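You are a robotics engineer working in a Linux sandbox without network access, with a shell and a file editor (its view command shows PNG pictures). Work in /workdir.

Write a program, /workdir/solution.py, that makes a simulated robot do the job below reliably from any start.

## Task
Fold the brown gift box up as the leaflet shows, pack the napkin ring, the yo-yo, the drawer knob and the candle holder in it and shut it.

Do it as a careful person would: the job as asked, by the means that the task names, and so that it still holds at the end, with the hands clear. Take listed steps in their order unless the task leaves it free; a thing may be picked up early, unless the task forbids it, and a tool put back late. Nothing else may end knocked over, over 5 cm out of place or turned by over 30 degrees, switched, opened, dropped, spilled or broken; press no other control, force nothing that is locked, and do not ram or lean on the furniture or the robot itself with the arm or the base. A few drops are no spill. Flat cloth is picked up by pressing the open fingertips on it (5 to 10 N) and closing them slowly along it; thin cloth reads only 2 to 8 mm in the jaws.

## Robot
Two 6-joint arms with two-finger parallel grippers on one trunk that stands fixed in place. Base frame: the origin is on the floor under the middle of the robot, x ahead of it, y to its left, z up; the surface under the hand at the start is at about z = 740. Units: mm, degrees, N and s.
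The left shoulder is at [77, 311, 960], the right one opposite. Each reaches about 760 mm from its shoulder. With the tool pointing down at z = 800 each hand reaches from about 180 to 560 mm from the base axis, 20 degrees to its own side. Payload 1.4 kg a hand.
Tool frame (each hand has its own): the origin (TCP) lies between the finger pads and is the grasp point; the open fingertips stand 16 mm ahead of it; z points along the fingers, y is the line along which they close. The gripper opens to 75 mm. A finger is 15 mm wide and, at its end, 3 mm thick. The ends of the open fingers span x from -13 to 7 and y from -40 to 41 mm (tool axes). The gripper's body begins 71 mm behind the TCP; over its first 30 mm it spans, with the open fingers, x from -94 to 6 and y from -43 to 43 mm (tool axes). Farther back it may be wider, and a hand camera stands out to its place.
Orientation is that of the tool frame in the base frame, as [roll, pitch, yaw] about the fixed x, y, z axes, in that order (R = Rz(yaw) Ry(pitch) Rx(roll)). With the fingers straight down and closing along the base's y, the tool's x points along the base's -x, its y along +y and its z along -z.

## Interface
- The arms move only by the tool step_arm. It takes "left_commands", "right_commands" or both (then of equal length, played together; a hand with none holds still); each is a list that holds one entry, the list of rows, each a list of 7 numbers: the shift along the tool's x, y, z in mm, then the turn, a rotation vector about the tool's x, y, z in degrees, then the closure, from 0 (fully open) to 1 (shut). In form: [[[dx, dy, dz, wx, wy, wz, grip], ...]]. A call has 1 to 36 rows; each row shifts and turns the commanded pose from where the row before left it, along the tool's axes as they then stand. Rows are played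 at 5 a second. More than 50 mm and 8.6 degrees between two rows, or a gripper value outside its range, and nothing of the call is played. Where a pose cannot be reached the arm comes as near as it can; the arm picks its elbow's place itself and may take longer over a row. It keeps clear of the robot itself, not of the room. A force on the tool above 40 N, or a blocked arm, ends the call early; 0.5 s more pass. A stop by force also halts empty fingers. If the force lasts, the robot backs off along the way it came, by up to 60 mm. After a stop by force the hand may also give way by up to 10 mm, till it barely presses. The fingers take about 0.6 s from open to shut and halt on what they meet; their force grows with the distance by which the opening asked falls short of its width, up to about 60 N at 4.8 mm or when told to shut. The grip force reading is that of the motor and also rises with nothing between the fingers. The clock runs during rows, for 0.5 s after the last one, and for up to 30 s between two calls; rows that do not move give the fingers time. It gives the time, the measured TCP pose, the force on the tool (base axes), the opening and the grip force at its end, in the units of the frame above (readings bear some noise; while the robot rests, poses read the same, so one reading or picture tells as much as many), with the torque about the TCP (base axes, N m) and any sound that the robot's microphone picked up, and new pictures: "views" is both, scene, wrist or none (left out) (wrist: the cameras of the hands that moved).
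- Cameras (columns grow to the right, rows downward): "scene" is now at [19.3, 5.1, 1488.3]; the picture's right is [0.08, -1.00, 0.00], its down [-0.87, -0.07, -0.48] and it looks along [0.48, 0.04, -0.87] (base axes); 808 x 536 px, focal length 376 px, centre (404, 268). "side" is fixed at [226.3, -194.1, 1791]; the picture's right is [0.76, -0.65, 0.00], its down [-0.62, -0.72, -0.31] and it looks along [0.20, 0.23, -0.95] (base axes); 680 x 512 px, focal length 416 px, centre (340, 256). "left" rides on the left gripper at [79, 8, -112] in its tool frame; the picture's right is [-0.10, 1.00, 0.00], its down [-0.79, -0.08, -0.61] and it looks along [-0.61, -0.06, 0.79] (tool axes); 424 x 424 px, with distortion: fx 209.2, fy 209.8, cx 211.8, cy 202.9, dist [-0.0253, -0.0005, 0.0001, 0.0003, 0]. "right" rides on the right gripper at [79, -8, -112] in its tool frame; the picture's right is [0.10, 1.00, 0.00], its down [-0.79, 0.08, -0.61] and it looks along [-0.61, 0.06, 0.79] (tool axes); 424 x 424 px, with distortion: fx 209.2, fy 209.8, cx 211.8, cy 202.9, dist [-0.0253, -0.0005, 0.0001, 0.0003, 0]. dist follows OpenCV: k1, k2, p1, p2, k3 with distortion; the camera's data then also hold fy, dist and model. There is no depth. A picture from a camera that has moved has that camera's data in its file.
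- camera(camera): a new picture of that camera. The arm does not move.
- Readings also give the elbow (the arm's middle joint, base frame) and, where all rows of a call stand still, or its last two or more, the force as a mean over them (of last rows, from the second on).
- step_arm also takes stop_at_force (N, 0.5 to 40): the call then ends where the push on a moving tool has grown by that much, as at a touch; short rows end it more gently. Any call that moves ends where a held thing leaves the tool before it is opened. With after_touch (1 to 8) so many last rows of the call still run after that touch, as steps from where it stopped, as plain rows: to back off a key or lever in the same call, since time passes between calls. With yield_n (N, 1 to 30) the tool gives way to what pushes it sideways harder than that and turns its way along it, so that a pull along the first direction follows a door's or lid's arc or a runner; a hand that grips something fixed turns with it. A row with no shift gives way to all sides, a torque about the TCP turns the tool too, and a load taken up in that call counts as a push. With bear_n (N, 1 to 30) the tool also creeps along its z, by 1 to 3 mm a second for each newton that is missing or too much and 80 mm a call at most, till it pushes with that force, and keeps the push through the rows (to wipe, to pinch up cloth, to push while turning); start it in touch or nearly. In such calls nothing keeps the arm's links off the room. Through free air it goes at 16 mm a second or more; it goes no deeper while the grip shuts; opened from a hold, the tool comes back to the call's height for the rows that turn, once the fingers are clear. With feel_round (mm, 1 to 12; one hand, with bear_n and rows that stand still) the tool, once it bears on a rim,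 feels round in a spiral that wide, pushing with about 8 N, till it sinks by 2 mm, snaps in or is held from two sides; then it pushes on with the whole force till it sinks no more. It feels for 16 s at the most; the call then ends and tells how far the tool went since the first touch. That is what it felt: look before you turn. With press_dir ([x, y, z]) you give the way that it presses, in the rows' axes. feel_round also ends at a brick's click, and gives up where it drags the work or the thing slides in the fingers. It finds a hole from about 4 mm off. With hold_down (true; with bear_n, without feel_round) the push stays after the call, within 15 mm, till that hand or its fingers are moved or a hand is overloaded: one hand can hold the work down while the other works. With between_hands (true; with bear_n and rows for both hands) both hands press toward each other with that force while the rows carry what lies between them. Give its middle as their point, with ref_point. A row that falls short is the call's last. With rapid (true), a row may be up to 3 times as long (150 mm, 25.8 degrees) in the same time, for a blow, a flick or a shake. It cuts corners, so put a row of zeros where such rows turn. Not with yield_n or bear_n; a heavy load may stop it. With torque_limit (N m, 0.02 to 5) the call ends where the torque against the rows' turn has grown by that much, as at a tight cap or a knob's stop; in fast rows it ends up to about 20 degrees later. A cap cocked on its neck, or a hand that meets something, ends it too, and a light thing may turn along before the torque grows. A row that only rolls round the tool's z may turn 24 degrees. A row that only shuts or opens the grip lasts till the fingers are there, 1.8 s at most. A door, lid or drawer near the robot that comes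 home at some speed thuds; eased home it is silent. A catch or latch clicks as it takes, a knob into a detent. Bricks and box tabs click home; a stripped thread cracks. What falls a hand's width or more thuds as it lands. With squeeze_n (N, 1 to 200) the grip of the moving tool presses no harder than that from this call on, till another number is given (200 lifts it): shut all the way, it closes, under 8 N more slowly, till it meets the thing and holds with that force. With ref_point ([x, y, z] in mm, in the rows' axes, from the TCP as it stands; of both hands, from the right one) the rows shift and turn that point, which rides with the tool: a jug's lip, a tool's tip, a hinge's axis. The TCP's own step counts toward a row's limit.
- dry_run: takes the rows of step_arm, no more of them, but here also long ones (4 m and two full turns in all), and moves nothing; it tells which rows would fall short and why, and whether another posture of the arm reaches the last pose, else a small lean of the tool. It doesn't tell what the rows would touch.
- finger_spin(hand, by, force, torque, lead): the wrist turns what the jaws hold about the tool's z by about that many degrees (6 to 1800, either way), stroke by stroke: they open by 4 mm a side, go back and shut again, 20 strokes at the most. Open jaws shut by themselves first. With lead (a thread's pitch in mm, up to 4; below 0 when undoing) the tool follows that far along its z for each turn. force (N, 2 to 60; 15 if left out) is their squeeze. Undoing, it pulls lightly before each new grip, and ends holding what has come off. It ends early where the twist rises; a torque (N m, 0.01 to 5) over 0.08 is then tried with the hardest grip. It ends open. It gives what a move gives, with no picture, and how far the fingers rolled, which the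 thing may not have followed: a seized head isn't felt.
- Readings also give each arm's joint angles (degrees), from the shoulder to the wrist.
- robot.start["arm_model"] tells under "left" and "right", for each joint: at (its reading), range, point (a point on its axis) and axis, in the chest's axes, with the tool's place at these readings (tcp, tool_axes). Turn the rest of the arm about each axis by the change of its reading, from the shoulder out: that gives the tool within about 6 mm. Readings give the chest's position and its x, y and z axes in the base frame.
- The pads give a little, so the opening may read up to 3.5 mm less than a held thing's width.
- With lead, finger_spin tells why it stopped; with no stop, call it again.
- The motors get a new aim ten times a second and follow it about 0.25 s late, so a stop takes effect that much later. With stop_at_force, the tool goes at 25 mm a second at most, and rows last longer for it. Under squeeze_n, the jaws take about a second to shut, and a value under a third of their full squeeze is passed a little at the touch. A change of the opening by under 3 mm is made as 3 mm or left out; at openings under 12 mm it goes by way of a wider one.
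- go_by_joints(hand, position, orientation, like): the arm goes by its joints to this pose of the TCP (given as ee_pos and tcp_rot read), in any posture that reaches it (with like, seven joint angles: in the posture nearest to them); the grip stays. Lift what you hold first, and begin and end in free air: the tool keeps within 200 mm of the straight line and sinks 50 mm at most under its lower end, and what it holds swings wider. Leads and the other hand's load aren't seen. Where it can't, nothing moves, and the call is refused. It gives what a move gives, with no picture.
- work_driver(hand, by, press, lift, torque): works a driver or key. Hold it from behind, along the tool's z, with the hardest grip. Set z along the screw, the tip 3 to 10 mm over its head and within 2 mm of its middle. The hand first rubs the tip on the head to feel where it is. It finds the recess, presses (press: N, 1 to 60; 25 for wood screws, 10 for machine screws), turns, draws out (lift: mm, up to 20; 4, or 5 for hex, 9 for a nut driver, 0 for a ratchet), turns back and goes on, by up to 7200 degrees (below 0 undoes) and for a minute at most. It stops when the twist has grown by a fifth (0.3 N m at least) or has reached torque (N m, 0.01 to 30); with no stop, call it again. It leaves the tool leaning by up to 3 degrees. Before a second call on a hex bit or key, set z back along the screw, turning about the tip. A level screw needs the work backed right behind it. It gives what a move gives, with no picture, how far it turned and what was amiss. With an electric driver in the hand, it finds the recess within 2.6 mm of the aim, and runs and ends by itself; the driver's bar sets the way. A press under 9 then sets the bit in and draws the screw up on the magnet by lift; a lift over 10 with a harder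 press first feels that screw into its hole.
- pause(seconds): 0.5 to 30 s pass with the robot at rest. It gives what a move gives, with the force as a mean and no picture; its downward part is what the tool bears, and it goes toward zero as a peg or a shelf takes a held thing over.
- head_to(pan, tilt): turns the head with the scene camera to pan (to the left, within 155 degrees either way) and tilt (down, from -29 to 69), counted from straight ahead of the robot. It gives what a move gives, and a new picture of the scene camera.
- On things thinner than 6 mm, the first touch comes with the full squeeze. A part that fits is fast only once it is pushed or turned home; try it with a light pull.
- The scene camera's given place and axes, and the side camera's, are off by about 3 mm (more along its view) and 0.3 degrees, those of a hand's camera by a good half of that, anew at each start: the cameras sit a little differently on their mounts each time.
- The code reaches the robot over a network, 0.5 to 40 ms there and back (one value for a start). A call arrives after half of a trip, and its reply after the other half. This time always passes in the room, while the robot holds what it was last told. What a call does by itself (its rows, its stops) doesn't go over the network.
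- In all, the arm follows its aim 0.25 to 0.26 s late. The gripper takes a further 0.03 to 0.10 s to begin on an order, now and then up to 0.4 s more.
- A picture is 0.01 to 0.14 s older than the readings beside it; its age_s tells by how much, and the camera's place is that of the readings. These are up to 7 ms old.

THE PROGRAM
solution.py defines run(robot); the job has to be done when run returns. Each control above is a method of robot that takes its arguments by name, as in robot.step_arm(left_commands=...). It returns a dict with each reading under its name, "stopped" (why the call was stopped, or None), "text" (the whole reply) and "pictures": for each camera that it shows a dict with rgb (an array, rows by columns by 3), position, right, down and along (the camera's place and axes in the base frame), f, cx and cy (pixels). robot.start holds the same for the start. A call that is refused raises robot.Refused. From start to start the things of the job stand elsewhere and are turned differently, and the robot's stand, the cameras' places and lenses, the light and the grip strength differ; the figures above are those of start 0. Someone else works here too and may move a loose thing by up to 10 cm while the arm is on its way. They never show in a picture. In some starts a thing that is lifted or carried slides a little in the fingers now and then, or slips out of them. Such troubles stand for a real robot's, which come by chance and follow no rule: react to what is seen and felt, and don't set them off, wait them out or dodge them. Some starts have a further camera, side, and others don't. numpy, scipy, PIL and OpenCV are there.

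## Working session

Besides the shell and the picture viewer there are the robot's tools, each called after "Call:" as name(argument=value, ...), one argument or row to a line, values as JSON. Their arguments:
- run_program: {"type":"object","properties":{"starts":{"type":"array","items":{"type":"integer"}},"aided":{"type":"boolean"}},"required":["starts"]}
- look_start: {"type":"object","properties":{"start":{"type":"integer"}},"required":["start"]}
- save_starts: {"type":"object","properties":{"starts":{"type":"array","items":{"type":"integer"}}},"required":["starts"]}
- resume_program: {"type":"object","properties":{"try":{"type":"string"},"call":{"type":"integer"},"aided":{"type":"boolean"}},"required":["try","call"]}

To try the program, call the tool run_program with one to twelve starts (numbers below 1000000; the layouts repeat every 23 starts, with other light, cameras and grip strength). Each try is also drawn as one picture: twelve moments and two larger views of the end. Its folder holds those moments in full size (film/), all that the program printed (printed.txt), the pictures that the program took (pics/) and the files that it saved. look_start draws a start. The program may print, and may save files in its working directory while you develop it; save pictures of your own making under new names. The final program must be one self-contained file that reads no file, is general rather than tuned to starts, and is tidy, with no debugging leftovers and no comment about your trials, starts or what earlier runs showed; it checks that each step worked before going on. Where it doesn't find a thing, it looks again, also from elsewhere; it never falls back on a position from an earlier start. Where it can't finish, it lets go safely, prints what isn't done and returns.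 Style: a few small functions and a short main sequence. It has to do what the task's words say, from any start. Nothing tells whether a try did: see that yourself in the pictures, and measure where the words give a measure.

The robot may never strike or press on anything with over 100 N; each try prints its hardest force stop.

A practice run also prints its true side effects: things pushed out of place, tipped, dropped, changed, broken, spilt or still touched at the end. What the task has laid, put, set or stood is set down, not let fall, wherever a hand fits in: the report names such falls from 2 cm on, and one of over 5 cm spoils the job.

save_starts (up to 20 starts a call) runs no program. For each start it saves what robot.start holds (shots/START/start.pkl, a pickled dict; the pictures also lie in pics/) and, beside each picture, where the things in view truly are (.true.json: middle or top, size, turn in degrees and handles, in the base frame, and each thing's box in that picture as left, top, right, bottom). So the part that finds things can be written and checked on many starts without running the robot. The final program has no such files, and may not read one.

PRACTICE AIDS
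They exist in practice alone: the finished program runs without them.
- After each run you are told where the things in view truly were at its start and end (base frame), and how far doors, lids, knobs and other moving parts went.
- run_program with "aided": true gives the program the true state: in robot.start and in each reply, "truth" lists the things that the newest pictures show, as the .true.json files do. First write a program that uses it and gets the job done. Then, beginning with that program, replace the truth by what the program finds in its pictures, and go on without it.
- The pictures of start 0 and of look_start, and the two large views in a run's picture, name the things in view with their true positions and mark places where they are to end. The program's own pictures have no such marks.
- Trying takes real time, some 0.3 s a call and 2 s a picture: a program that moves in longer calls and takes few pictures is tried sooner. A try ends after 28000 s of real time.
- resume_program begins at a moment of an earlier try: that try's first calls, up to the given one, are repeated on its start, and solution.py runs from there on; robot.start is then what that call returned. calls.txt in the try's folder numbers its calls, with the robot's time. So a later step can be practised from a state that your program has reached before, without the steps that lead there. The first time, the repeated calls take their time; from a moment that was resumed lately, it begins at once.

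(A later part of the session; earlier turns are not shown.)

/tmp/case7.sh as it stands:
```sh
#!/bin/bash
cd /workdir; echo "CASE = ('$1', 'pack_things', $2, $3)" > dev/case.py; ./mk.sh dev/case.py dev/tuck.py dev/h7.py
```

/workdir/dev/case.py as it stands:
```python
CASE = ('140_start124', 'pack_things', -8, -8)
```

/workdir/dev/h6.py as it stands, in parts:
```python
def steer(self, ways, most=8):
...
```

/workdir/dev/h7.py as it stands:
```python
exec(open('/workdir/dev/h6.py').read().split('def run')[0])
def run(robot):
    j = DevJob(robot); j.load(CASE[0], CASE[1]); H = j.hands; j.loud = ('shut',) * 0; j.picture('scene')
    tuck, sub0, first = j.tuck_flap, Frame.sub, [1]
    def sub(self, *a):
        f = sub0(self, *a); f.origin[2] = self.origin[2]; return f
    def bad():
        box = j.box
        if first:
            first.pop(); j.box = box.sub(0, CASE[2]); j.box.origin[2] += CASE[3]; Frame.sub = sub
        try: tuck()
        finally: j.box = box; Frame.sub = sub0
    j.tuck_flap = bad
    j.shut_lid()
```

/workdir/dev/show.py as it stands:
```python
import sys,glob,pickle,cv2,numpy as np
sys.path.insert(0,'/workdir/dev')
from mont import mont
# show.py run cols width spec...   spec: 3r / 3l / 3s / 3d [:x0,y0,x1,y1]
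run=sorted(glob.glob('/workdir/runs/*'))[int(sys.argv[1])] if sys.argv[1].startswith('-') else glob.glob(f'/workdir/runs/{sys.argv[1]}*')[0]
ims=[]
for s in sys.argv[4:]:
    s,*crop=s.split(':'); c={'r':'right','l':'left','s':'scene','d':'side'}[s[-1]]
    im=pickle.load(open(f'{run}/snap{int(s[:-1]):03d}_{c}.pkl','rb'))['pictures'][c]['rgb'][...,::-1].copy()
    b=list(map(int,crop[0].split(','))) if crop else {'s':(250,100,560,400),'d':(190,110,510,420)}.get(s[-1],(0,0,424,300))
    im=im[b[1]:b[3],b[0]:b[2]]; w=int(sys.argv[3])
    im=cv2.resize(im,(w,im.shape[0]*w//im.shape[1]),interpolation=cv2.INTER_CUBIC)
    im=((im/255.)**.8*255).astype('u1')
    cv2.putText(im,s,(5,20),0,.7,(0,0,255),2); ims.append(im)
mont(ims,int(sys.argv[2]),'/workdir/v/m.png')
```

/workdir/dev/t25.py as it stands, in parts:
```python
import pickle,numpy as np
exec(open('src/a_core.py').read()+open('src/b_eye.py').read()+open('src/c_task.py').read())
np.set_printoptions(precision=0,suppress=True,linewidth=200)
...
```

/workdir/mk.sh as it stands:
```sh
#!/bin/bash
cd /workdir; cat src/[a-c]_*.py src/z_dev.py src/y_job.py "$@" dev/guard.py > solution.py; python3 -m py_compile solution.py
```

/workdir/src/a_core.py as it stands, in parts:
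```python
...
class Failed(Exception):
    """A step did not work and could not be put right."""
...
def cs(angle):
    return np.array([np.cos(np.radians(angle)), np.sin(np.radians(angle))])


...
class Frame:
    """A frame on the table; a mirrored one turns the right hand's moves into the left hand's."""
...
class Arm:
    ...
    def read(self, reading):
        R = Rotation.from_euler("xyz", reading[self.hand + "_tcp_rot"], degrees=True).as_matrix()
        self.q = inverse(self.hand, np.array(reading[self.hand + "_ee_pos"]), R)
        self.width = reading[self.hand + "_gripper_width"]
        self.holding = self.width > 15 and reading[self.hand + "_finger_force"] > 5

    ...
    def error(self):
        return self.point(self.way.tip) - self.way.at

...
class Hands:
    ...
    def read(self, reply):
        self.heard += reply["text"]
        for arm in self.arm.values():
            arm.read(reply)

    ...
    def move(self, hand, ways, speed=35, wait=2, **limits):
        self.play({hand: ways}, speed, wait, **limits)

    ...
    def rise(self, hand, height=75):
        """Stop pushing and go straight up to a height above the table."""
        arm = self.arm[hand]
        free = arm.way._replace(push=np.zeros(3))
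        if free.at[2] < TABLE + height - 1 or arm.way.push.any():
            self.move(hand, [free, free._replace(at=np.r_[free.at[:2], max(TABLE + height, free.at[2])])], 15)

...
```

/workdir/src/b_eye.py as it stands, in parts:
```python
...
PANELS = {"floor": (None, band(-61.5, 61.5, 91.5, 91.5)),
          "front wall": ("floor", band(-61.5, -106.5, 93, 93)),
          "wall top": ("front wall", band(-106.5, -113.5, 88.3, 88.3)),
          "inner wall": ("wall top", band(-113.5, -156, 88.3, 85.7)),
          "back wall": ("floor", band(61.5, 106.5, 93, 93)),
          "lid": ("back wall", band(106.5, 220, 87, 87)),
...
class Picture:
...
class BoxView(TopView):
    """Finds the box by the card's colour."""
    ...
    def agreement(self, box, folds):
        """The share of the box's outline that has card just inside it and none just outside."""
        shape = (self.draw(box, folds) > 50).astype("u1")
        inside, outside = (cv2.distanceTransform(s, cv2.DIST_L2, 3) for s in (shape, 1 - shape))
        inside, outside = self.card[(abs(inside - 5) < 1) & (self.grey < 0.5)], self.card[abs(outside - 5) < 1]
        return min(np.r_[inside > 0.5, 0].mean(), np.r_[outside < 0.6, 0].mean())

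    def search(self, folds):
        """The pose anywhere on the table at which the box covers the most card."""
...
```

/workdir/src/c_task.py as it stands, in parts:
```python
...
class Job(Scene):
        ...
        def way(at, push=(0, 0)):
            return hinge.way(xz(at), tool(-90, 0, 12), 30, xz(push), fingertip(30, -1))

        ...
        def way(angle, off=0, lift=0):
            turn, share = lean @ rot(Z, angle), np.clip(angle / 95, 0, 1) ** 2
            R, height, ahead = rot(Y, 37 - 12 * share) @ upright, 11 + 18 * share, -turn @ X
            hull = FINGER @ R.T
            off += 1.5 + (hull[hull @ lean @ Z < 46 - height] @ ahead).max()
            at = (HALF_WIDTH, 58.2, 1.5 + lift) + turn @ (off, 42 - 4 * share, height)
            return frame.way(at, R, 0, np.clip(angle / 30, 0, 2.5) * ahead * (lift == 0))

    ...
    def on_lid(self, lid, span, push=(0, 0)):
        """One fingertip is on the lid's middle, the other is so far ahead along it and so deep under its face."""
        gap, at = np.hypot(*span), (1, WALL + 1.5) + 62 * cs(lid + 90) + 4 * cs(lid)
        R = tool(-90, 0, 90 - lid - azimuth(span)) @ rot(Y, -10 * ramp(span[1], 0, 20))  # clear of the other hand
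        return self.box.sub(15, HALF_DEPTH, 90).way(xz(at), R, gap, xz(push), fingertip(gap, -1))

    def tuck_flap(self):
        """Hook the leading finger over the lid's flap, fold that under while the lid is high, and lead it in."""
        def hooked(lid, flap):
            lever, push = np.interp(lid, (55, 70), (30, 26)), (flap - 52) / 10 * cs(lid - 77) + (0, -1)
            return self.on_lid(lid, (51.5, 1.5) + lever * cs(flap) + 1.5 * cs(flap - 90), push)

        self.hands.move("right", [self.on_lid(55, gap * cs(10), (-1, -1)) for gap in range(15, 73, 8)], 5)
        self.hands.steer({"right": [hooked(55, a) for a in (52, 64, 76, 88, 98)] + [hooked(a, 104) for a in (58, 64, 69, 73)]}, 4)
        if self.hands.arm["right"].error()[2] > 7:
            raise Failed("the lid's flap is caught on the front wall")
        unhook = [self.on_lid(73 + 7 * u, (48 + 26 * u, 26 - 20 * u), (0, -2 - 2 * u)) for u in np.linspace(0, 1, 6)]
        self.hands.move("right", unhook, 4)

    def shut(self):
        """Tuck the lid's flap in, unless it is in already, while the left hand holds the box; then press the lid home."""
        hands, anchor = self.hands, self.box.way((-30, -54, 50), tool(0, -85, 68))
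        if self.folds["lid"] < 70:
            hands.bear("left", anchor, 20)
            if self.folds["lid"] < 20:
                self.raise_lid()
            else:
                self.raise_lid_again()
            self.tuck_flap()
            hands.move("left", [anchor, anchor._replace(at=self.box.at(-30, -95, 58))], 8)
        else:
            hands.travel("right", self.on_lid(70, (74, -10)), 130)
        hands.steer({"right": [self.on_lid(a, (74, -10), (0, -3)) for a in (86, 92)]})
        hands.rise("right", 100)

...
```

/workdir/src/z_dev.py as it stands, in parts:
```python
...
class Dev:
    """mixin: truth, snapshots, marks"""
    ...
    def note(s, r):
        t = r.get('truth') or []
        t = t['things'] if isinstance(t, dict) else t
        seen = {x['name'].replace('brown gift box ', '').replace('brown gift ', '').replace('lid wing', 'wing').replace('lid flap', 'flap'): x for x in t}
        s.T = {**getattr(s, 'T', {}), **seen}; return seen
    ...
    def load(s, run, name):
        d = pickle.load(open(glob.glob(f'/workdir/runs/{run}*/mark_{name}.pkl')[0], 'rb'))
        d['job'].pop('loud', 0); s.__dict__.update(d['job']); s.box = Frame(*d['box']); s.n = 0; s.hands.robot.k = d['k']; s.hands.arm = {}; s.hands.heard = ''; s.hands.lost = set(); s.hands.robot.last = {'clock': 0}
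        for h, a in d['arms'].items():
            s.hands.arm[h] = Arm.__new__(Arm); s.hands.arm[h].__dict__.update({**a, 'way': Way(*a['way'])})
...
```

Call:
resume_program(
  try="140_start124",
  call=609,
  aided=true,
)

```text
start 124: the program crashed; ended at 1110 s after 1 calls; force stops 0; side effects: none; picture: runs/152_start124/film.png
truly, at the start (base frame, mm): brown gift box middle [408.0, -135.0, 741.0], turned -64.0 degrees; napkin ring middle [454.0, 169.0, 754.0], turned 12.0 degrees; brown gift box inside top [409.0, -134.0, 743.0], turned -64.0 degrees; yo-yo middle [358.0, 172.0, 754.0], turned 93.0 degrees; drawer knob middle [327.0, -356.0, 753.0], turned -112.0 degrees; candle holder middle [425.0, -428.0, 753.0], turned -164.0 degrees; brown gift box left front ear middle [280.0, -70.0, 741.0], turned to -0.0 degrees (shut 90.0, open 0.0); brown gift box left side middle [358.0, -32.0, 741.0], turned to 0.0 degrees (shut 90.0, open 0.0); brown gift box inner wall middle [286.0, -194.0, 741.0], turned to 0.0 degrees (shut 90.0, open 0.0); brown gift box left back ear middle [433.0, 4.0, 741.0], turned to 0.0 degrees (shut 90.0, open 0.0); brown gift box wall top middle [309.0, -183.0, 741.0], turned to -0.0 degrees (shut 90.0, open 0.0); brown gift box right front ear middle [379.0, -276.0, 741.0], turned to -0.0 degrees (shut 90.0, open 0.0); brown gift box front wall middle [332.0, -172.0, 741.0], turned to -0.0 degrees (shut 90.0, open 0.0); brown gift box right side middle [457.0, -238.0, 741.0], turned to 0.0 degrees (shut 90.0, open 0.0); brown gift box back wall middle [484.0, -98.0, 741.0], turned to -0.0 degrees (shut 90.0, open 0.0); brown gift box left lid wing middle [512.0, 30.0, 741.0], turned to 0.0 degrees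 (shut 90.0, open 0.0)
truly, at the end (base frame, mm): brown gift box middle [336.0, -9.0, 741.0], turned 180.0 degrees; napkin ring middle [323.0, 10.0, 757.0], turned -43.0 degrees; brown gift box inside top [336.0, -11.0, 743.0], turned 180.0 degrees; yo-yo middle [288.0, -30.0, 757.0], turned 146.0 degrees; drawer knob middle [379.0, 9.0, 756.0], turned -173.0 degrees; candle holder middle [354.0, -38.0, 756.0], turned 137.0 degrees; brown gift box lid flap middle [335.0, -229.0, 804.0], turned to 49.7 degrees (shut 90.0, open 0.0); brown gift box right lid wing middle [252.0, -166.0, 787.0], turned to 103.3 degrees (shut 90.0, open 0.0); brown gift box lid middle [336.0, -168.0, 771.0], turned to 0.0 degrees (shut 90.0, open 0.0); brown gift box left lid wing middle [419.0, -166.0, 787.0], turned to 103.3 degrees (shut 90.0, open 0.0); brown gift box back wall middle [336.0, -93.0, 748.0], turned to 16.9 degrees (shut 90.0, open 0.0); brown gift box right back ear middle [269.0, -68.0, 764.0], turned to 89.5 degrees (shut 90.0, open 0.0); brown gift box wall top middle [336.0, 49.0, 787.0], turned to 87.6 degrees (shut 90.0, open 0.0); brown gift box front wall middle [336.0, 52.0, 764.0], turned to 89.3 degrees (shut 90.0, open 0.0); brown gift box left back ear middle [402.0, -69.0, 764.0], turned to 88.2 degrees (shut 90.0, open 0.0); brown gift box inner wall middle [336.0, 45.0, 765.0], turned to 91.5 degrees (shut 90.0, open 0.0)
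truly, parts that move: brown gift box left front ear turns from 90 (shut) to 0 (open) degrees: -0 at the start, -0 to -0 on the way, -0 at the end; brown gift box left side turns from 90 (shut) to 0 (open) degrees: 0 at the start, 0 to 0 on the way, 0 at the end; brown gift box inner wall turns from 90 (shut) to 0 (open) degrees: 0 at the start, 0 to 91.5 on the way, 91.5 at the end; brown gift box left back ear turns from 90 (shut) to 0 (open) degrees: 0 at the start, 0 to 88.2 on the way, 88.2 at the end; brown gift box wall top turns from 90 (shut) to 0 (open) degrees: -0 at the start, -0 to 87.6 on the way, 87.6 at the end; brown gift box right front ear turns from 90 (shut) to 0 (open) degrees: -0 at the start, -0 to -0 on the way, -0 at the end; brown gift box front wall turns from 90 (shut) to 0 (open) degrees: -0 at the start, -0 to 89.3 on the way, 89.3 at the end; brown gift box right side turns from 90 (shut) to 0 (open) degrees: 0 at the start, 0 to 0 on the way, 0 at the end
Traceback (most recent call last):
  File "solution.py", line 1439, in run
    try: _run(robot)
         ~~~~^^^^^^^
  File "solution.py", line 1435, in run
    j.shut_lid()
    ~~~~~~~~~~^^
  File "solution.py", line 1245, in shut_lid
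    self.attempt(self.shut, {"back wall": 88, "lid": 92})
    ~~~~~~~~~~~~^^^^^^^^^^^^^^^^^^^^^^^^^^^^^^^^^^^^^^^^^
  File "solution.py", line 1391, in attempt
    s.save(f'c{s.hands.robot.k}')
    ~~~~~~^^^^^^^^^^^^^^^^^^^^^^^
  File "solution.py", line 1356, in save
    pickle.dump({'job': {k: v for k, v in s.__dict__.items() if k not in ('hands', 'robot', 'box', 'table', 'view', 'empty', 'loud', 'film')}, 'box': (*s.box.origin[:2], s.box.yaw), 'k': s.hands.robot.k,
    ~~~~~~~~~~~^^^^^^^^^^^^^^^^^^^^^^^^^^^^^^^^^^^^^^^^^^^^^^^^^^^^^^^^^^^^^^^^^^^^^^^^^^^^^^^^^^^^^^^^^^^^^^^^^^^^^^^^^^^^^^^^^^^^^^^^^^^^^^^^^^^^^^^^^^^^^^^^^^^^^^^^^^^^^^^^^^^^^^^^^^^^^^^^^^^^^^^^^^^^
AttributeError: Can't get local object 'run.<locals>.bad'
```

```bash
cd /workdir && cat runs/152_start124/log.txt | cut -c1-200
```

```text
0s c610 shut
```

```bash
cd /workdir && sed -i 's/    def bad():/    def bad(_):/; s/    j.tuck_flap = bad/    DevJob.tuck_flap = bad/' dev/h7.py && /tmp/case7.sh 140_start124 -8 -8
```

```text
(no output)
```

Call:
resume_program(
  try="140_start124",
  call=609,
  aided=true,
)

```text
start 124: the program ran to its end; ended at 1225 s after 75 calls; force stops 0; side effects: none; picture: runs/153_start124/film.png
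truly, at the start (base frame, mm): brown gift box middle [408.0, -135.0, 741.0], turned -64.0 degrees; napkin ring middle [454.0, 169.0, 754.0], turned 12.0 degrees; brown gift box inside top [409.0, -134.0, 743.0], turned -64.0 degrees; yo-yo middle [358.0, 172.0, 754.0], turned 93.0 degrees; drawer knob middle [327.0, -356.0, 753.0], turned -112.0 degrees; candle holder middle [425.0, -428.0, 753.0], turned -164.0 degrees; brown gift box left front ear middle [280.0, -70.0, 741.0], turned to -0.0 degrees (shut 90.0, open 0.0); brown gift box left side middle [358.0, -32.0, 741.0], turned to 0.0 degrees (shut 90.0, open 0.0); brown gift box inner wall middle [286.0, -194.0, 741.0], turned to 0.0 degrees (shut 90.0, open 0.0); brown gift box left back ear middle [433.0, 4.0, 741.0], turned to 0.0 degrees (shut 90.0, open 0.0); brown gift box wall top middle [309.0, -183.0, 741.0], turned to -0.0 degrees (shut 90.0, open 0.0); brown gift box right front ear middle [379.0, -276.0, 741.0], turned to -0.0 degrees (shut 90.0, open 0.0); brown gift box front wall middle [332.0, -172.0, 741.0], turned to -0.0 degrees (shut 90.0, open 0.0); brown gift box right side middle [457.0, -238.0, 741.0], turned to 0.0 degrees (shut 90.0, open 0.0); brown gift box back wall middle [484.0, -98.0, 741.0], turned to -0.0 degrees (shut 90.0, open 0.0); brown gift box left lid wing middle [512.0, 30.0, 741.0], turned to 0.0 degrees (shut 90.0, open 0.0)
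truly, at the end (base frame, mm): brown gift box middle [334.0, -117.0, 741.0], turned 180.0 degrees; napkin ring middle [321.0, -88.0, 757.0], turned -44.0 degrees; brown gift box inside top [334.0, -119.0, 743.0], turned 180.0 degrees; yo-yo middle [281.0, -118.0, 757.0], turned 142.0 degrees; drawer knob middle [381.0, -89.0, 756.0], turned -172.0 degrees; candle holder middle [353.0, -138.0, 756.0], turned 138.0 degrees; brown gift box lid flap middle [333.0, -240.0, 895.0], turned to 38.9 degrees (shut 90.0, open 0.0); brown gift box lid middle [333.0, -230.0, 824.0], turned to 34.2 degrees (shut 90.0, open 0.0); brown gift box right lid wing middle [250.0, -215.0, 831.0], turned to 102.0 degrees (shut 90.0, open 0.0); brown gift box left lid wing middle [417.0, -216.0, 831.0], turned to 103.0 degrees (shut 90.0, open 0.0); brown gift box back wall middle [334.0, -196.0, 756.0], turned to 38.8 degrees (shut 90.0, open 0.0); brown gift box right back ear middle [268.0, -175.0, 764.0], turned to 89.4 degrees (shut 90.0, open 0.0); brown gift box left back ear middle [400.0, -176.0, 764.0], turned to 88.9 degrees (shut 90.0, open 0.0); brown gift box right side middle [242.0, -116.0, 764.0], turned to 89.8 degrees (shut 90.0, open 0.0); brown gift box left side middle [426.0, -118.0, 764.0], turned to 89.8 degrees (shut 90.0, open 0.0); brown gift box wall top middle [334.0, -58.0, 786.0], turned to 94.8 degrees (shut 90.0, open 0.0)
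truly, parts that move: brown gift box left front ear turns from 90 (shut) to 0 (open) degrees: -0 at the start, -0 to -0 on the way, -0 at the end; brown gift box left side turns from 90 (shut) to 0 (open) degrees: 0 at the start, 0 to 89.8 on the way, 89.8 at the end; brown gift box inner wall turns from 90 (shut) to 0 (open) degrees: 0 at the start, 0 to 91.5 on the way, 84.2 at the end; brown gift box left back ear turns from 90 (shut) to 0 (open) degrees: 0 at the start, 0 to 89.5 on the way, 88.9 at the end; brown gift box wall top turns from 90 (shut) to 0 (open) degrees: -0 at the start, -0 to 94.8 on the way, 94.8 at the end; brown gift box right front ear turns from 90 (shut) to 0 (open) degrees: -0 at the start, -0 to 90.3 on the way, 89.6 at the end; brown gift box front wall turns from 90 (shut) to 0 (open) degrees: -0 at the start, -0 to 90.6 on the way, 89.4 at the end; brown gift box right side turns from 90 (shut) to 0 (open) degrees: 0 at the start, 0 to 89.8 on the way, 89.8 at the end
Trouble: the lid's flap is caught on the front wall
```

```bash
cd /workdir && cat runs/153_start124/log.txt | cut -c1-200
```

```text
0s c610 shut
   hover error r [-6.  2. -1.]
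    0 x4 #1 B90 A64 F49 edge(-74,83) tip(-55,104) along 11 off 12 e [-1.  4. -1.] push [ 0. -3.  0.] F [1. 4. 1.] box [337.  -9.] 179 clr 33
    2 x4 #2 B84 A69 F54 edge(-71,67) tip(-50,91) along 6 off 9 e [ 1.  2. -3.] push [1. 1. 0.] F [1. 1. 1.] box [337.  -9.] 179 clr 31
    4 x2 #3 B85 A69 F63 edge(-68,62) tip(-47,89) along 2 off 6 e [-0. -2.  1.] push [1. 4. 0.] F [1. 1. 2.] box [337. -10.] 179 clr 30
    5 x4 #4 B85 A69 F67 edge(-66,60) tip(-47,89) along 2 off 6 e [-1. -4.  6.] push [ 1.  6. -3.] F [ 2. -2.  9.] box [337. -10.] 180 clr 27
    6 x4 #5 B85 A70 F67 edge(-66,59) tip(-51,85) along 7 off 6 e [-0. -4. 11.] push [ 1.  7. -6.] F [ 2. -1. 13.] box [337. -10.] 180 clr 18
    8 x4 #6 B85 A70 F67 edge(-66,59) tip(-56,78) along 16 off 6 e [-1. -7. 19.] push [ 0.  7. -5.] F [ 2. -1. 15.] box [337. -10.] 180 clr 3
   TROUBLE the lid's flap is caught on the front wall
FAILED the box is not to be seen ['shut_lid', 'attempt', 'attempt', 'look']
```

```bash
cd /workdir && cat > dev/v18.py <<'EOF'
import sys, glob, json, pickle, os, time
os.chdir('/tmp/vr')
exec(''.join(open(f'/workdir/src/{f}').read() for f in ('a_core.py', 'b_eye.py', 'c_task.py', 'z_dev.py', 'y_job.py')))
def case(run, mark, n, expected={"back wall": 88, "lid": 92}):
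    d = pickle.load(open(f'/workdir/runs/{run}/mark_{mark}.pkl', 'rb')); folds = {**d['job']['folds'], **expected}; box = Frame(*d['box'])
    doubt = {name: 100 if name in expected else 4 for name in PANELS if name in d['job']['loose'] | set(expected)}
    r = pickle.load(open(f'/workdir/runs/{run}/snap{n:03d}_scene.pkl', 'rb')); T = Dev().note(r); V = BoxView(Picture(r['pictures']['scene']))
    show = lambda a, b, f: f"{a:.2f} {b.origin[:2]} {b.yaw:.0f} B{f['back wall']:.0f} L{f['lid']:.0f} F{f['flap']:.0f}"
    out = [f"true {T['box']['centre'][:2]} {T['box']['yaw']} " + ' '.join(f"{T.get(k, {}).get('now')}" for k in ('back wall', 'lid', 'flap'))]
    half = {k: a * 0.55 if doubt.get(k, 0) > 20 else a for k, a in folds.items()}
    for b, f in ((box, folds), (box, half), (V.search(folds), folds), (V.search(half), half)):
        fit = V.fit(b, f, doubt); out.append(show(V.agreement(*fit), *fit))
    print(run, n, ' | '.join(out))
case('153_start124', 'c610', 7); case('153_start124', 'c610', 8); case('153_start124', 'c610', 9)
case('145_start124', 'c609', 6); case('145_start124', 'c675', 13); case('145_start124', 'c735', 20); case('145_start124', 'c800', 27)
case('140_start124', 'c609', 63)
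EOF
python3 dev/v18.py; python3 dev/show.py 153 2 500 7s:280,130,620,380 7s:280,130,620,380
```

```text
153_start124 7 true [334.0, -117.0] 180.0 38.8 34.2 38.9 | 0.69 [335. -78.] 181 B30 L19 F55 | 0.65 [332. -57.] 184 B8 L29 F52 | 0.39 [ 318. -174.] 285 B64 L36 F56 | 0.28 [ 362. -157.] 98 B3 L93 F47
153_start124 8 true [334.0, -117.0] 180.0 38.8 34.2 38.9 | 0.68 [334. -76.] 181 B29 L20 F55 | 0.66 [332. -65.] 183 B37 L3 F58 | 0.40 [ 317. -173.] 286 B61 L39 F56 | 0.81 [ 334. -121.] 176 B68 L-0 F53
153_start124 9 true [334.0, -117.0] 180.0 38.8 34.2 38.9 | 0.69 [334. -77.] 181 B31 L18 F53 | 0.65 [332. -56.] 183 B7 L29 F50 | 0.38 [ 319. -177.] 283 B47 L56 F53 | 0.27 [ 361. -158.] 98 B3 L93 F48
145_start124 6 true [343.0, -25.0] 178.0 51.6 54.8 19.8 | 0.96 [345. -25.] 179 B57 L45 F43 | 0.96 [345. -25.] 179 B56 L46 F44 | 0.95 [345. -25.] 179 B57 L45 F44 | 0.96 [345. -25.] 179 B56 L46 F44
145_start124 13 true [348.0, -3.0] 180.0 51.8 54.8 -2.1 | 0.92 [349.  -3.] 180 B55 L47 F44 | 0.92 [349.  -3.] 180 B55 L47 F44 | 0.92 [350.  -3.] 180 B54 L47 F45 | 0.92 [349.  -2.] 180 B53 L49 F45
145_start124 20 true [353.0, 23.0] 169.0 52.1 55.2 -4.9 | 0.89 [355.  24.] 170 B56 L43 F43 | 0.87 [355.  25.] 170 B54 L45 F46 | 0.89 [353.  -1.] 350 B50 L114 F43 | 0.87 [355.  25.] 170 B54 L45 F45
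145_start124 27 true [357.0, 77.0] 160.0 None 55.0 -5.1 | 0.79 [355.  57.] 161 B99 L74 F44 | 0.79 [356.  57.] 161 B100 L74 F44 | 0.88 [354.  57.] 341 B56 L101 F42 | 0.90 [358.  78.] 160 B55 L43 F43
140_start124 63 true [333.0, -14.0] 179.0 87.4 95.7 83.8 | 1.00 [334. -14.] 179 B88 L102 F49 | 1.00 [334. -14.] 179 B88 L103 F48 | 1.00 [334. -14.] -1 B89 L100 F49 | 1.00 [334. -15.] -1 B87 L107 F46
```

```bash
cd /workdir && python3 - <<'EOF'
p='src/c_task.py'; s=open(p).read()
a=s.index("    def tuck_flap(self"); b=s.index("    def shut(self):")
s=s[:a]+'''    def tuck_flap(self):
        """Hook the leading finger over the lid's flap, fold that under while the lid is high, and lead it in."""
        def hooked(lid, flap):
            lever, push = np.interp(lid, (55, 70), (30, 26)), (flap - 52) / 10 * cs(lid - 77) + (0, -1)
            return self.on_lid(lid, (51.5, 1.5) + lever * cs(flap) + 1.5 * cs(flap - 90), push)

        hands = self.hands
        ways = [hooked(55, a) for a in (52, 64, 76, 88, 98)] + [hooked(a, 104) for a in (58, 64, 69, 73)]
        unhook = [self.on_lid(73 + 7 * u, (48 + 26 * u, 26 - 20 * u), (0, -2 - 2 * u)) for u in np.linspace(0, 1, 6)]
        hands.move("right", [self.on_lid(55, gap * cs(10), (-1, -1)) for gap in range(15, 73, 8)], 5)
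        for lift in (0, 6, 12):
            hands.steer({"right": [way._replace(at=way.at + lift * Z) for way in ways]}, 4)
            if hands.arm["right"].error()[2] < 7:
                return hands.move("right", unhook, 4)
        hands.rise("right", 190)
        raise Failed("the lid's flap catches on the front wall")

'''+s[b:]
open(p,'w').write(s)
EOF
/tmp/case7.sh 140_start124 -8 -8
```

```text
(no output)
```

Call:
resume_program(
  try="140_start124",
  call=609,
  aided=true,
)

```text
start 124: the program ran to its end; ended at 1297 s after 150 calls; force stops 0; side effects: none; picture: runs/154_start124/film.png
truly, at the start (base frame, mm): brown gift box middle [408.0, -135.0, 741.0], turned -64.0 degrees; napkin ring middle [454.0, 169.0, 754.0], turned 12.0 degrees; brown gift box inside top [409.0, -134.0, 743.0], turned -64.0 degrees; yo-yo middle [358.0, 172.0, 754.0], turned 93.0 degrees; drawer knob middle [327.0, -356.0, 753.0], turned -112.0 degrees; candle holder middle [425.0, -428.0, 753.0], turned -164.0 degrees; brown gift box left front ear middle [280.0, -70.0, 741.0], turned to -0.0 degrees (shut 90.0, open 0.0); brown gift box left side middle [358.0, -32.0, 741.0], turned to 0.0 degrees (shut 90.0, open 0.0); brown gift box inner wall middle [286.0, -194.0, 741.0], turned to 0.0 degrees (shut 90.0, open 0.0); brown gift box left back ear middle [433.0, 4.0, 741.0], turned to 0.0 degrees (shut 90.0, open 0.0); brown gift box wall top middle [309.0, -183.0, 741.0], turned to -0.0 degrees (shut 90.0, open 0.0); brown gift box right front ear middle [379.0, -276.0, 741.0], turned to -0.0 degrees (shut 90.0, open 0.0); brown gift box front wall middle [332.0, -172.0, 741.0], turned to -0.0 degrees (shut 90.0, open 0.0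); brown gift box right side middle [457.0, -238.0, 741.0], turned to 0.0 degrees (shut 90.0, open 0.0); brown gift box back wall middle [484.0, -98.0, 741.0], turned to -0.0 degrees (shut 90.0, open 0.0); brown gift box left lid wing middle [512.0, 30.0, 741.0], turned to 0.0 degrees (shut 90.0, open 0.0)
truly, at the end (base frame, mm): brown gift box middle [334.0, -95.0, 741.0], turned 178.0 degrees; napkin ring middle [321.0, -71.0, 757.0], turned -44.0 degrees; brown gift box inside top [334.0, -97.0, 743.0], turned 178.0 degrees; yo-yo middle [283.0, -100.0, 757.0], turned 141.0 degrees; drawer knob middle [376.0, -73.0, 756.0], turned -174.0 degrees; candle holder middle [351.0, -123.0, 756.0], turned 136.0 degrees; brown gift box lid flap middle [331.0, -205.0, 899.0], turned to 22.9 degrees (shut 90.0, open 0.0); brown gift box lid middle [331.0, -200.0, 826.0], turned to 41.3 degrees (shut 90.0, open 0.0); brown gift box right lid wing middle [248.0, -182.0, 831.0], turned to 102.7 degrees (shut 90.0, open 0.0); brown gift box left lid wing middle [414.0, -187.0, 831.0], turned to 102.6 degrees (shut 90.0, open 0.0); brown gift box back wall middle [331.0, -174.0, 756.0], turned to 39.6 degrees (shut 90.0, open 0.0); brown gift box right back ear middle [266.0, -152.0, 764.0], turned to 88.1 degrees (shut 90.0, open 0.0); brown gift box left back ear middle [398.0, -156.0, 764.0], turned to 88.1 degrees (shut 90.0, open 0.0); brown gift box right side middle [242.0, -93.0, 764.0], turned to 89.7 degrees (shut 90.0, open 0.0); brown gift box left side middle [425.0, -98.0, 764.0], turned to 89.8 degrees (shut 90.0, open 0.0); brown gift box wall top middle [335.0, -37.0, 786.0], turned to 94.7 degrees (shut 90.0, open 0.0)
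truly, parts that move: brown gift box left front ear turns from 90 (shut) to 0 (open) degrees: -0 at the start, -0 to -0 on the way, -0 at the end; brown gift box left side turns from 90 (shut) to 0 (open) degrees: 0 at the start, 0 to 89.8 on the way, 89.8 at the end; brown gift box inner wall turns from 90 (shut) to 0 (open) degrees: 0 at the start, 0 to 91.5 on the way, 84.4 at the end; brown gift box left back ear turns from 90 (shut) to 0 (open) degrees: 0 at the start, 0 to 89.5 on the way, 88.1 at the end; brown gift box wall top turns from 90 (shut) to 0 (open) degrees: -0 at the start, -0 to 94.9 on the way, 94.7 at the end; brown gift box right front ear turns from 90 (shut) to 0 (open) degrees: -0 at the start, -0 to 89.8 on the way, 89.6 at the end; brown gift box front wall turns from 90 (shut) to 0 (open) degrees: -0 at the start, -0 to 90.3 on the way, 89.4 at the end; brown gift box right side turns from 90 (shut) to 0 (open) degrees: 0 at the start, 0 to 89.8 on the way, 89.7 at the end
```

```bash
cd /workdir && cat runs/154_start124/log.txt | cut -c1-200; /tmp/case7.sh 140_start124 4 4
```

```text
0s c610 shut
    0 x4 #1 B90 A65 F49 edge(-75,80) tip(-56,104) along 10 off 14 e [ 0.  3. -1.] push [-0. -3.  0.] F [1. 5. 1.] box [336.  -9.] 180 clr 33
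    2 x1 #2 B84 A68 F53 edge(-71,69) tip(-52,93) along 8 off 10 e [-0.  1. -3.] push [ 1.  2. -2.] F [1. 2. 2.] box [336.  -9.] 180 clr 32
    4 x4 #3 B84 A69 F61 edge(-69,63) tip(-48,90) along 4 off 8 e [-1. -4.  1.] push [ 2.  6. -2.] F [ 1. -2.  5.] box [336.  -9.] 180 clr 31
    5 x4 #4 B84 A69 F70 edge(-65,59) tip(-48,89) along 4 off 7 e [-1. -5.  6.] push [ 1.  8. -4.] F [ 0. -2.  9.] box [336.  -9.] 180 clr 28
    6 x4 #5 B84 A69 F69 edge(-65,59) tip(-50,85) along 8 off 6 e [-1. -4. 11.] push [ 1.  7. -6.] F [ 2. -1. 13.] box [336.  -9.] 180 clr 20
    8 x4 #6 B84 A69 F78 edge(-60,56) tip(-52,74) along 17 off 3 e [-1. -3. 17.] push [ 0.  6. -5.] F [ 1. -1. 13.] box [336.  -9.] 180 clr 2
    0 x4 #7 B90 A42 F74 edge(-48,114) tip(-44,118) along 31 off 1 e [ 4. 15.  9.] push [-1. -4. -3.] F [0. 3. 7.] box [336.  -9.] 180 clr 48
    2 x4 #8 B88 A66 F55 edge(-72,75) tip(-54,96) along 11 off 9 e [-1. -1. -6.] push [-0. -1. -1.] F [2. 2. 0.] box [336.  -9.] 180 clr 30
    4 x4 #9 B84 A64 F69 edge(-62,71) tip(-46,94) along 9 off 6 e [-2. -3.  0.] push [ 2.  4. -1.] F [ 1. -1.  2.] box [336.  -9.] 180 clr 33
    5 x1 #10 B84 A66 F82 edge(-57,61) tip(-45,88) along 8 off 3 e [-2. -2. -1.] push [ 2.  5. -1.] F [ 0. -0.  2.] box [336.  -9.] 180 clr 29
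    6 x1 #11 B84 A69 F84 edge(-57,54) tip(-47,80) along 9 off 3 e [-2. -1.  1.] push [ 2.  5. -0.] F [-0.  1.  2.] box [336.  -9.] 180 clr 19
    8 x4 #12 B85 A70 F83 edge(-58,53) tip(-50,73) along 15 off 2 e [-2. -1. 11.] push [ 1.  6. -5.] F [-1. -2. 11.] box [336. -10.] 180 clr 3
    0 x4 #13 B91 A42 F74 edge(-48,115) tip(-42,118) along 30 off -0 e [ 6. 17.  4.] push [-1. -4. -2.] F [-1.  3.  5.] box [336. -10.] -180 clr 51
   TEXT ['steer', 'tuck_flap'] ['stopped in row 2 (right hand): the held thing left the tool; the commanded pose is now the measured one']
    2 x4 #14 B90 A48 F92 edge(-47,95) tip(-40,104) along 25 off 1 e [ 3. 13.  1.] push [-1. -2. -2.] F [3. 6. 4.] box [336.  -9.] 180 clr 44
   TEXT ['steer', 'tuck_flap'] ['stopped in row 3 (right hand): the held thing left the tool; the commanded pose is now the measured one']
    4 x1 #15 B83 A60 F76 edge(-57,77) tip(-45,99) along 13 off 6 e [-0. -1. -1.] push [ 1.  3. -1.] F [1. 3. 1.] box [336.  -9.] 180 clr 36
    5 x1 #16 B83 A62 F80 edge(-56,71) tip(-44,93) along 13 off 5 e [-1. -1. -1.] push [ 1.  3. -1.] F [2. 1. 2.] box [336.  -9.] 180 clr 32
    6 x1 #17 B84 A66 F81 edge(-57,62) tip(-46,85) along 12 off 3 e [-1. -0.  1.] push [ 1.  4. -0.] F [2. 2. 2.] box [336.  -9.] 180 clr 22
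    8 x4 #18 B84 A69 F82 edge(-58,54) tip(-51,74) along 16 off 3 e [-1. -2.  5.] push [ 1.  5. -3.] F [-0.  2.  5.] box [336.  -9.] 180 clr 2
FAILED the box is not to be seen ['shut_lid', 'attempt', 'attempt', 'look']
```

Call:
resume_program(
  try="140_start124",
  call=609,
  aided=true,
)

```text
start 124: the program ran to its end; ended at 1220 s after 72 calls; force stops 0; side effects: none; picture: runs/155_start124/film.png
truly, at the start (base frame, mm): brown gift box middle [408.0, -135.0, 741.0], turned -64.0 degrees; napkin ring middle [454.0, 169.0, 754.0], turned 12.0 degrees; brown gift box inside top [409.0, -134.0, 743.0], turned -64.0 degrees; yo-yo middle [358.0, 172.0, 754.0], turned 93.0 degrees; drawer knob middle [327.0, -356.0, 753.0], turned -112.0 degrees; candle holder middle [425.0, -428.0, 753.0], turned -164.0 degrees; brown gift box left front ear middle [280.0, -70.0, 741.0], turned to -0.0 degrees (shut 90.0, open 0.0); brown gift box left side middle [358.0, -32.0, 741.0], turned to 0.0 degrees (shut 90.0, open 0.0); brown gift box inner wall middle [286.0, -194.0, 741.0], turned to 0.0 degrees (shut 90.0, open 0.0); brown gift box left back ear middle [433.0, 4.0, 741.0], turned to 0.0 degrees (shut 90.0, open 0.0); brown gift box wall top middle [309.0, -183.0, 741.0], turned to -0.0 degrees (shut 90.0, open 0.0); brown gift box right front ear middle [379.0, -276.0, 741.0], turned to -0.0 degrees (shut 90.0, open 0.0); brown gift box front wall middle [332.0, -172.0, 741.0], turned to -0.0 degrees (shut 90.0, open 0.0); brown gift box right side middle [457.0, -238.0, 741.0], turned to 0.0 degrees (shut 90.0, open 0.0); brown gift box back wall middle [484.0, -98.0, 741.0], turned to -0.0 degrees (shut 90.0, open 0.0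); brown gift box left lid wing middle [512.0, 30.0, 741.0], turned to 0.0 degrees (shut 90.0, open 0.0)
truly, at the end (base frame, mm): brown gift box middle [342.0, -1.0, 741.0], turned 179.0 degrees; napkin ring middle [329.0, 18.0, 757.0], turned -44.0 degrees; brown gift box inside top [342.0, -3.0, 743.0], turned 179.0 degrees; yo-yo middle [290.0, -10.0, 757.0], turned 142.0 degrees; drawer knob middle [385.0, 16.0, 756.0], turned -174.0 degrees; candle holder middle [359.0, -30.0, 756.0], turned 137.0 degrees; brown gift box wall top middle [343.0, 57.0, 787.0], turned to 90.4 degrees (shut 90.0, open 0.0); brown gift box front wall middle [343.0, 60.0, 764.0], turned to 89.3 degrees (shut 90.0, open 0.0); brown gift box back wall middle [341.0, -64.0, 764.0], turned to 87.3 degrees (shut 90.0, open 0.0); brown gift box right back ear middle [275.0, -59.0, 764.0], turned to 89.6 degrees (shut 90.0, open 0.0); brown gift box inner wall middle [343.0, 53.0, 764.0], turned to 88.7 degrees (shut 90.0, open 0.0); brown gift box lid flap middle [343.0, 49.0, 766.0], turned to 86.0 degrees (shut 90.0, open 0.0); brown gift box left back ear middle [407.0, -61.0, 764.0], turned to 89.5 degrees (shut 90.0, open 0.0); box leaflet middle [711.0, 282.0, 873.0], turned -74.0 degrees; brown gift box lid middle [342.0, -8.0, 786.0], turned to 93.6 degrees (shut 90.0, open 0.0)
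truly, parts that move: brown gift box left front ear turns from 90 (shut) to 0 (open) degrees: -0 at the start, -0 to -0 on the way, -0 at the end; brown gift box left side turns from 90 (shut) to 0 (open) degrees: 0 at the start, 0 to 89.2 on the way, 89.2 at the end; brown gift box inner wall turns from 90 (shut) to 0 (open) degrees: 0 at the start, 0 to 91.5 on the way, 88.7 at the end; brown gift box left back ear turns from 90 (shut) to 0 (open) degrees: 0 at the start, 0 to 89.5 on the way, 89.5 at the end; brown gift box wall top turns from 90 (shut) to 0 (open) degrees: -0 at the start, -0 to 90.5 on the way, 90.4 at the end; brown gift box right front ear turns from 90 (shut) to 0 (open) degrees: -0 at the start, -0 to 89.6 on the way, 89.6 at the end; brown gift box front wall turns from 90 (shut) to 0 (open) degrees: -0 at the start, -0 to 90.4 on the way, 89.3 at the end; brown gift box right side turns from 90 (shut) to 0 (open) degrees: 0 at the start, 0 to 89.3 on the way, 89.3 at the end
```

```bash
cd /workdir && cat runs/155_start124/log.txt | cut -c1-200
```

```text
0s c610 shut
    0 x4 #1 B88 A54 F60 edge(-62,98) tip(-60,106) along 32 off 6 e [-2. -2. -1.] push [ 1.  2. -1.] F [-0.  2.  2.] box [338.  -9.] 179 clr 41
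    2 x1 #2 B82 A55 F73 edge(-55,88) tip(-54,97) along 31 off 6 e [ 0. -1.  1.] push [ 2.  2. -0.] F [1. 2. 2.] box [338.  -9.] 179 clr 44
    4 x1 #3 B82 A56 F97 edge(-43,77) tip(-45,88) along 28 off 7 e [-0. -1. -0.] push [ 1.  5. -1.] F [1. 1. 2.] box [338.  -9.] 179 clr 46
    5 x1 #4 B82 A57 F113 edge(-34,72) tip(-40,81) along 30 off 8 e [ 0.  2. -1.] push [ 2.  5. -1.] F [1. 0. 3.] box [338.  -9.] 179 clr 45
    6 x4 #5 B82 A58 F117 edge(-32,69) tip(-40,70) along 37 off 8 e [ 2.  5. -0.] push [1. 2. 0.] F [2. 2. 2.] box [338.  -9.] 179 clr 32
    8 x4 #6 B84 A65 F117 edge(-35,57) tip(-44,58) along 36 off 8 e [1. 4. 3.] push [-1.  1. -2.] F [1. 1. 4.] box [338.  -9.] 179 clr 10
   #7 [343.  -1. 179.] (0.1 0.1 0.3) BW=88/87 LID=101/94 F=49/86 []
```

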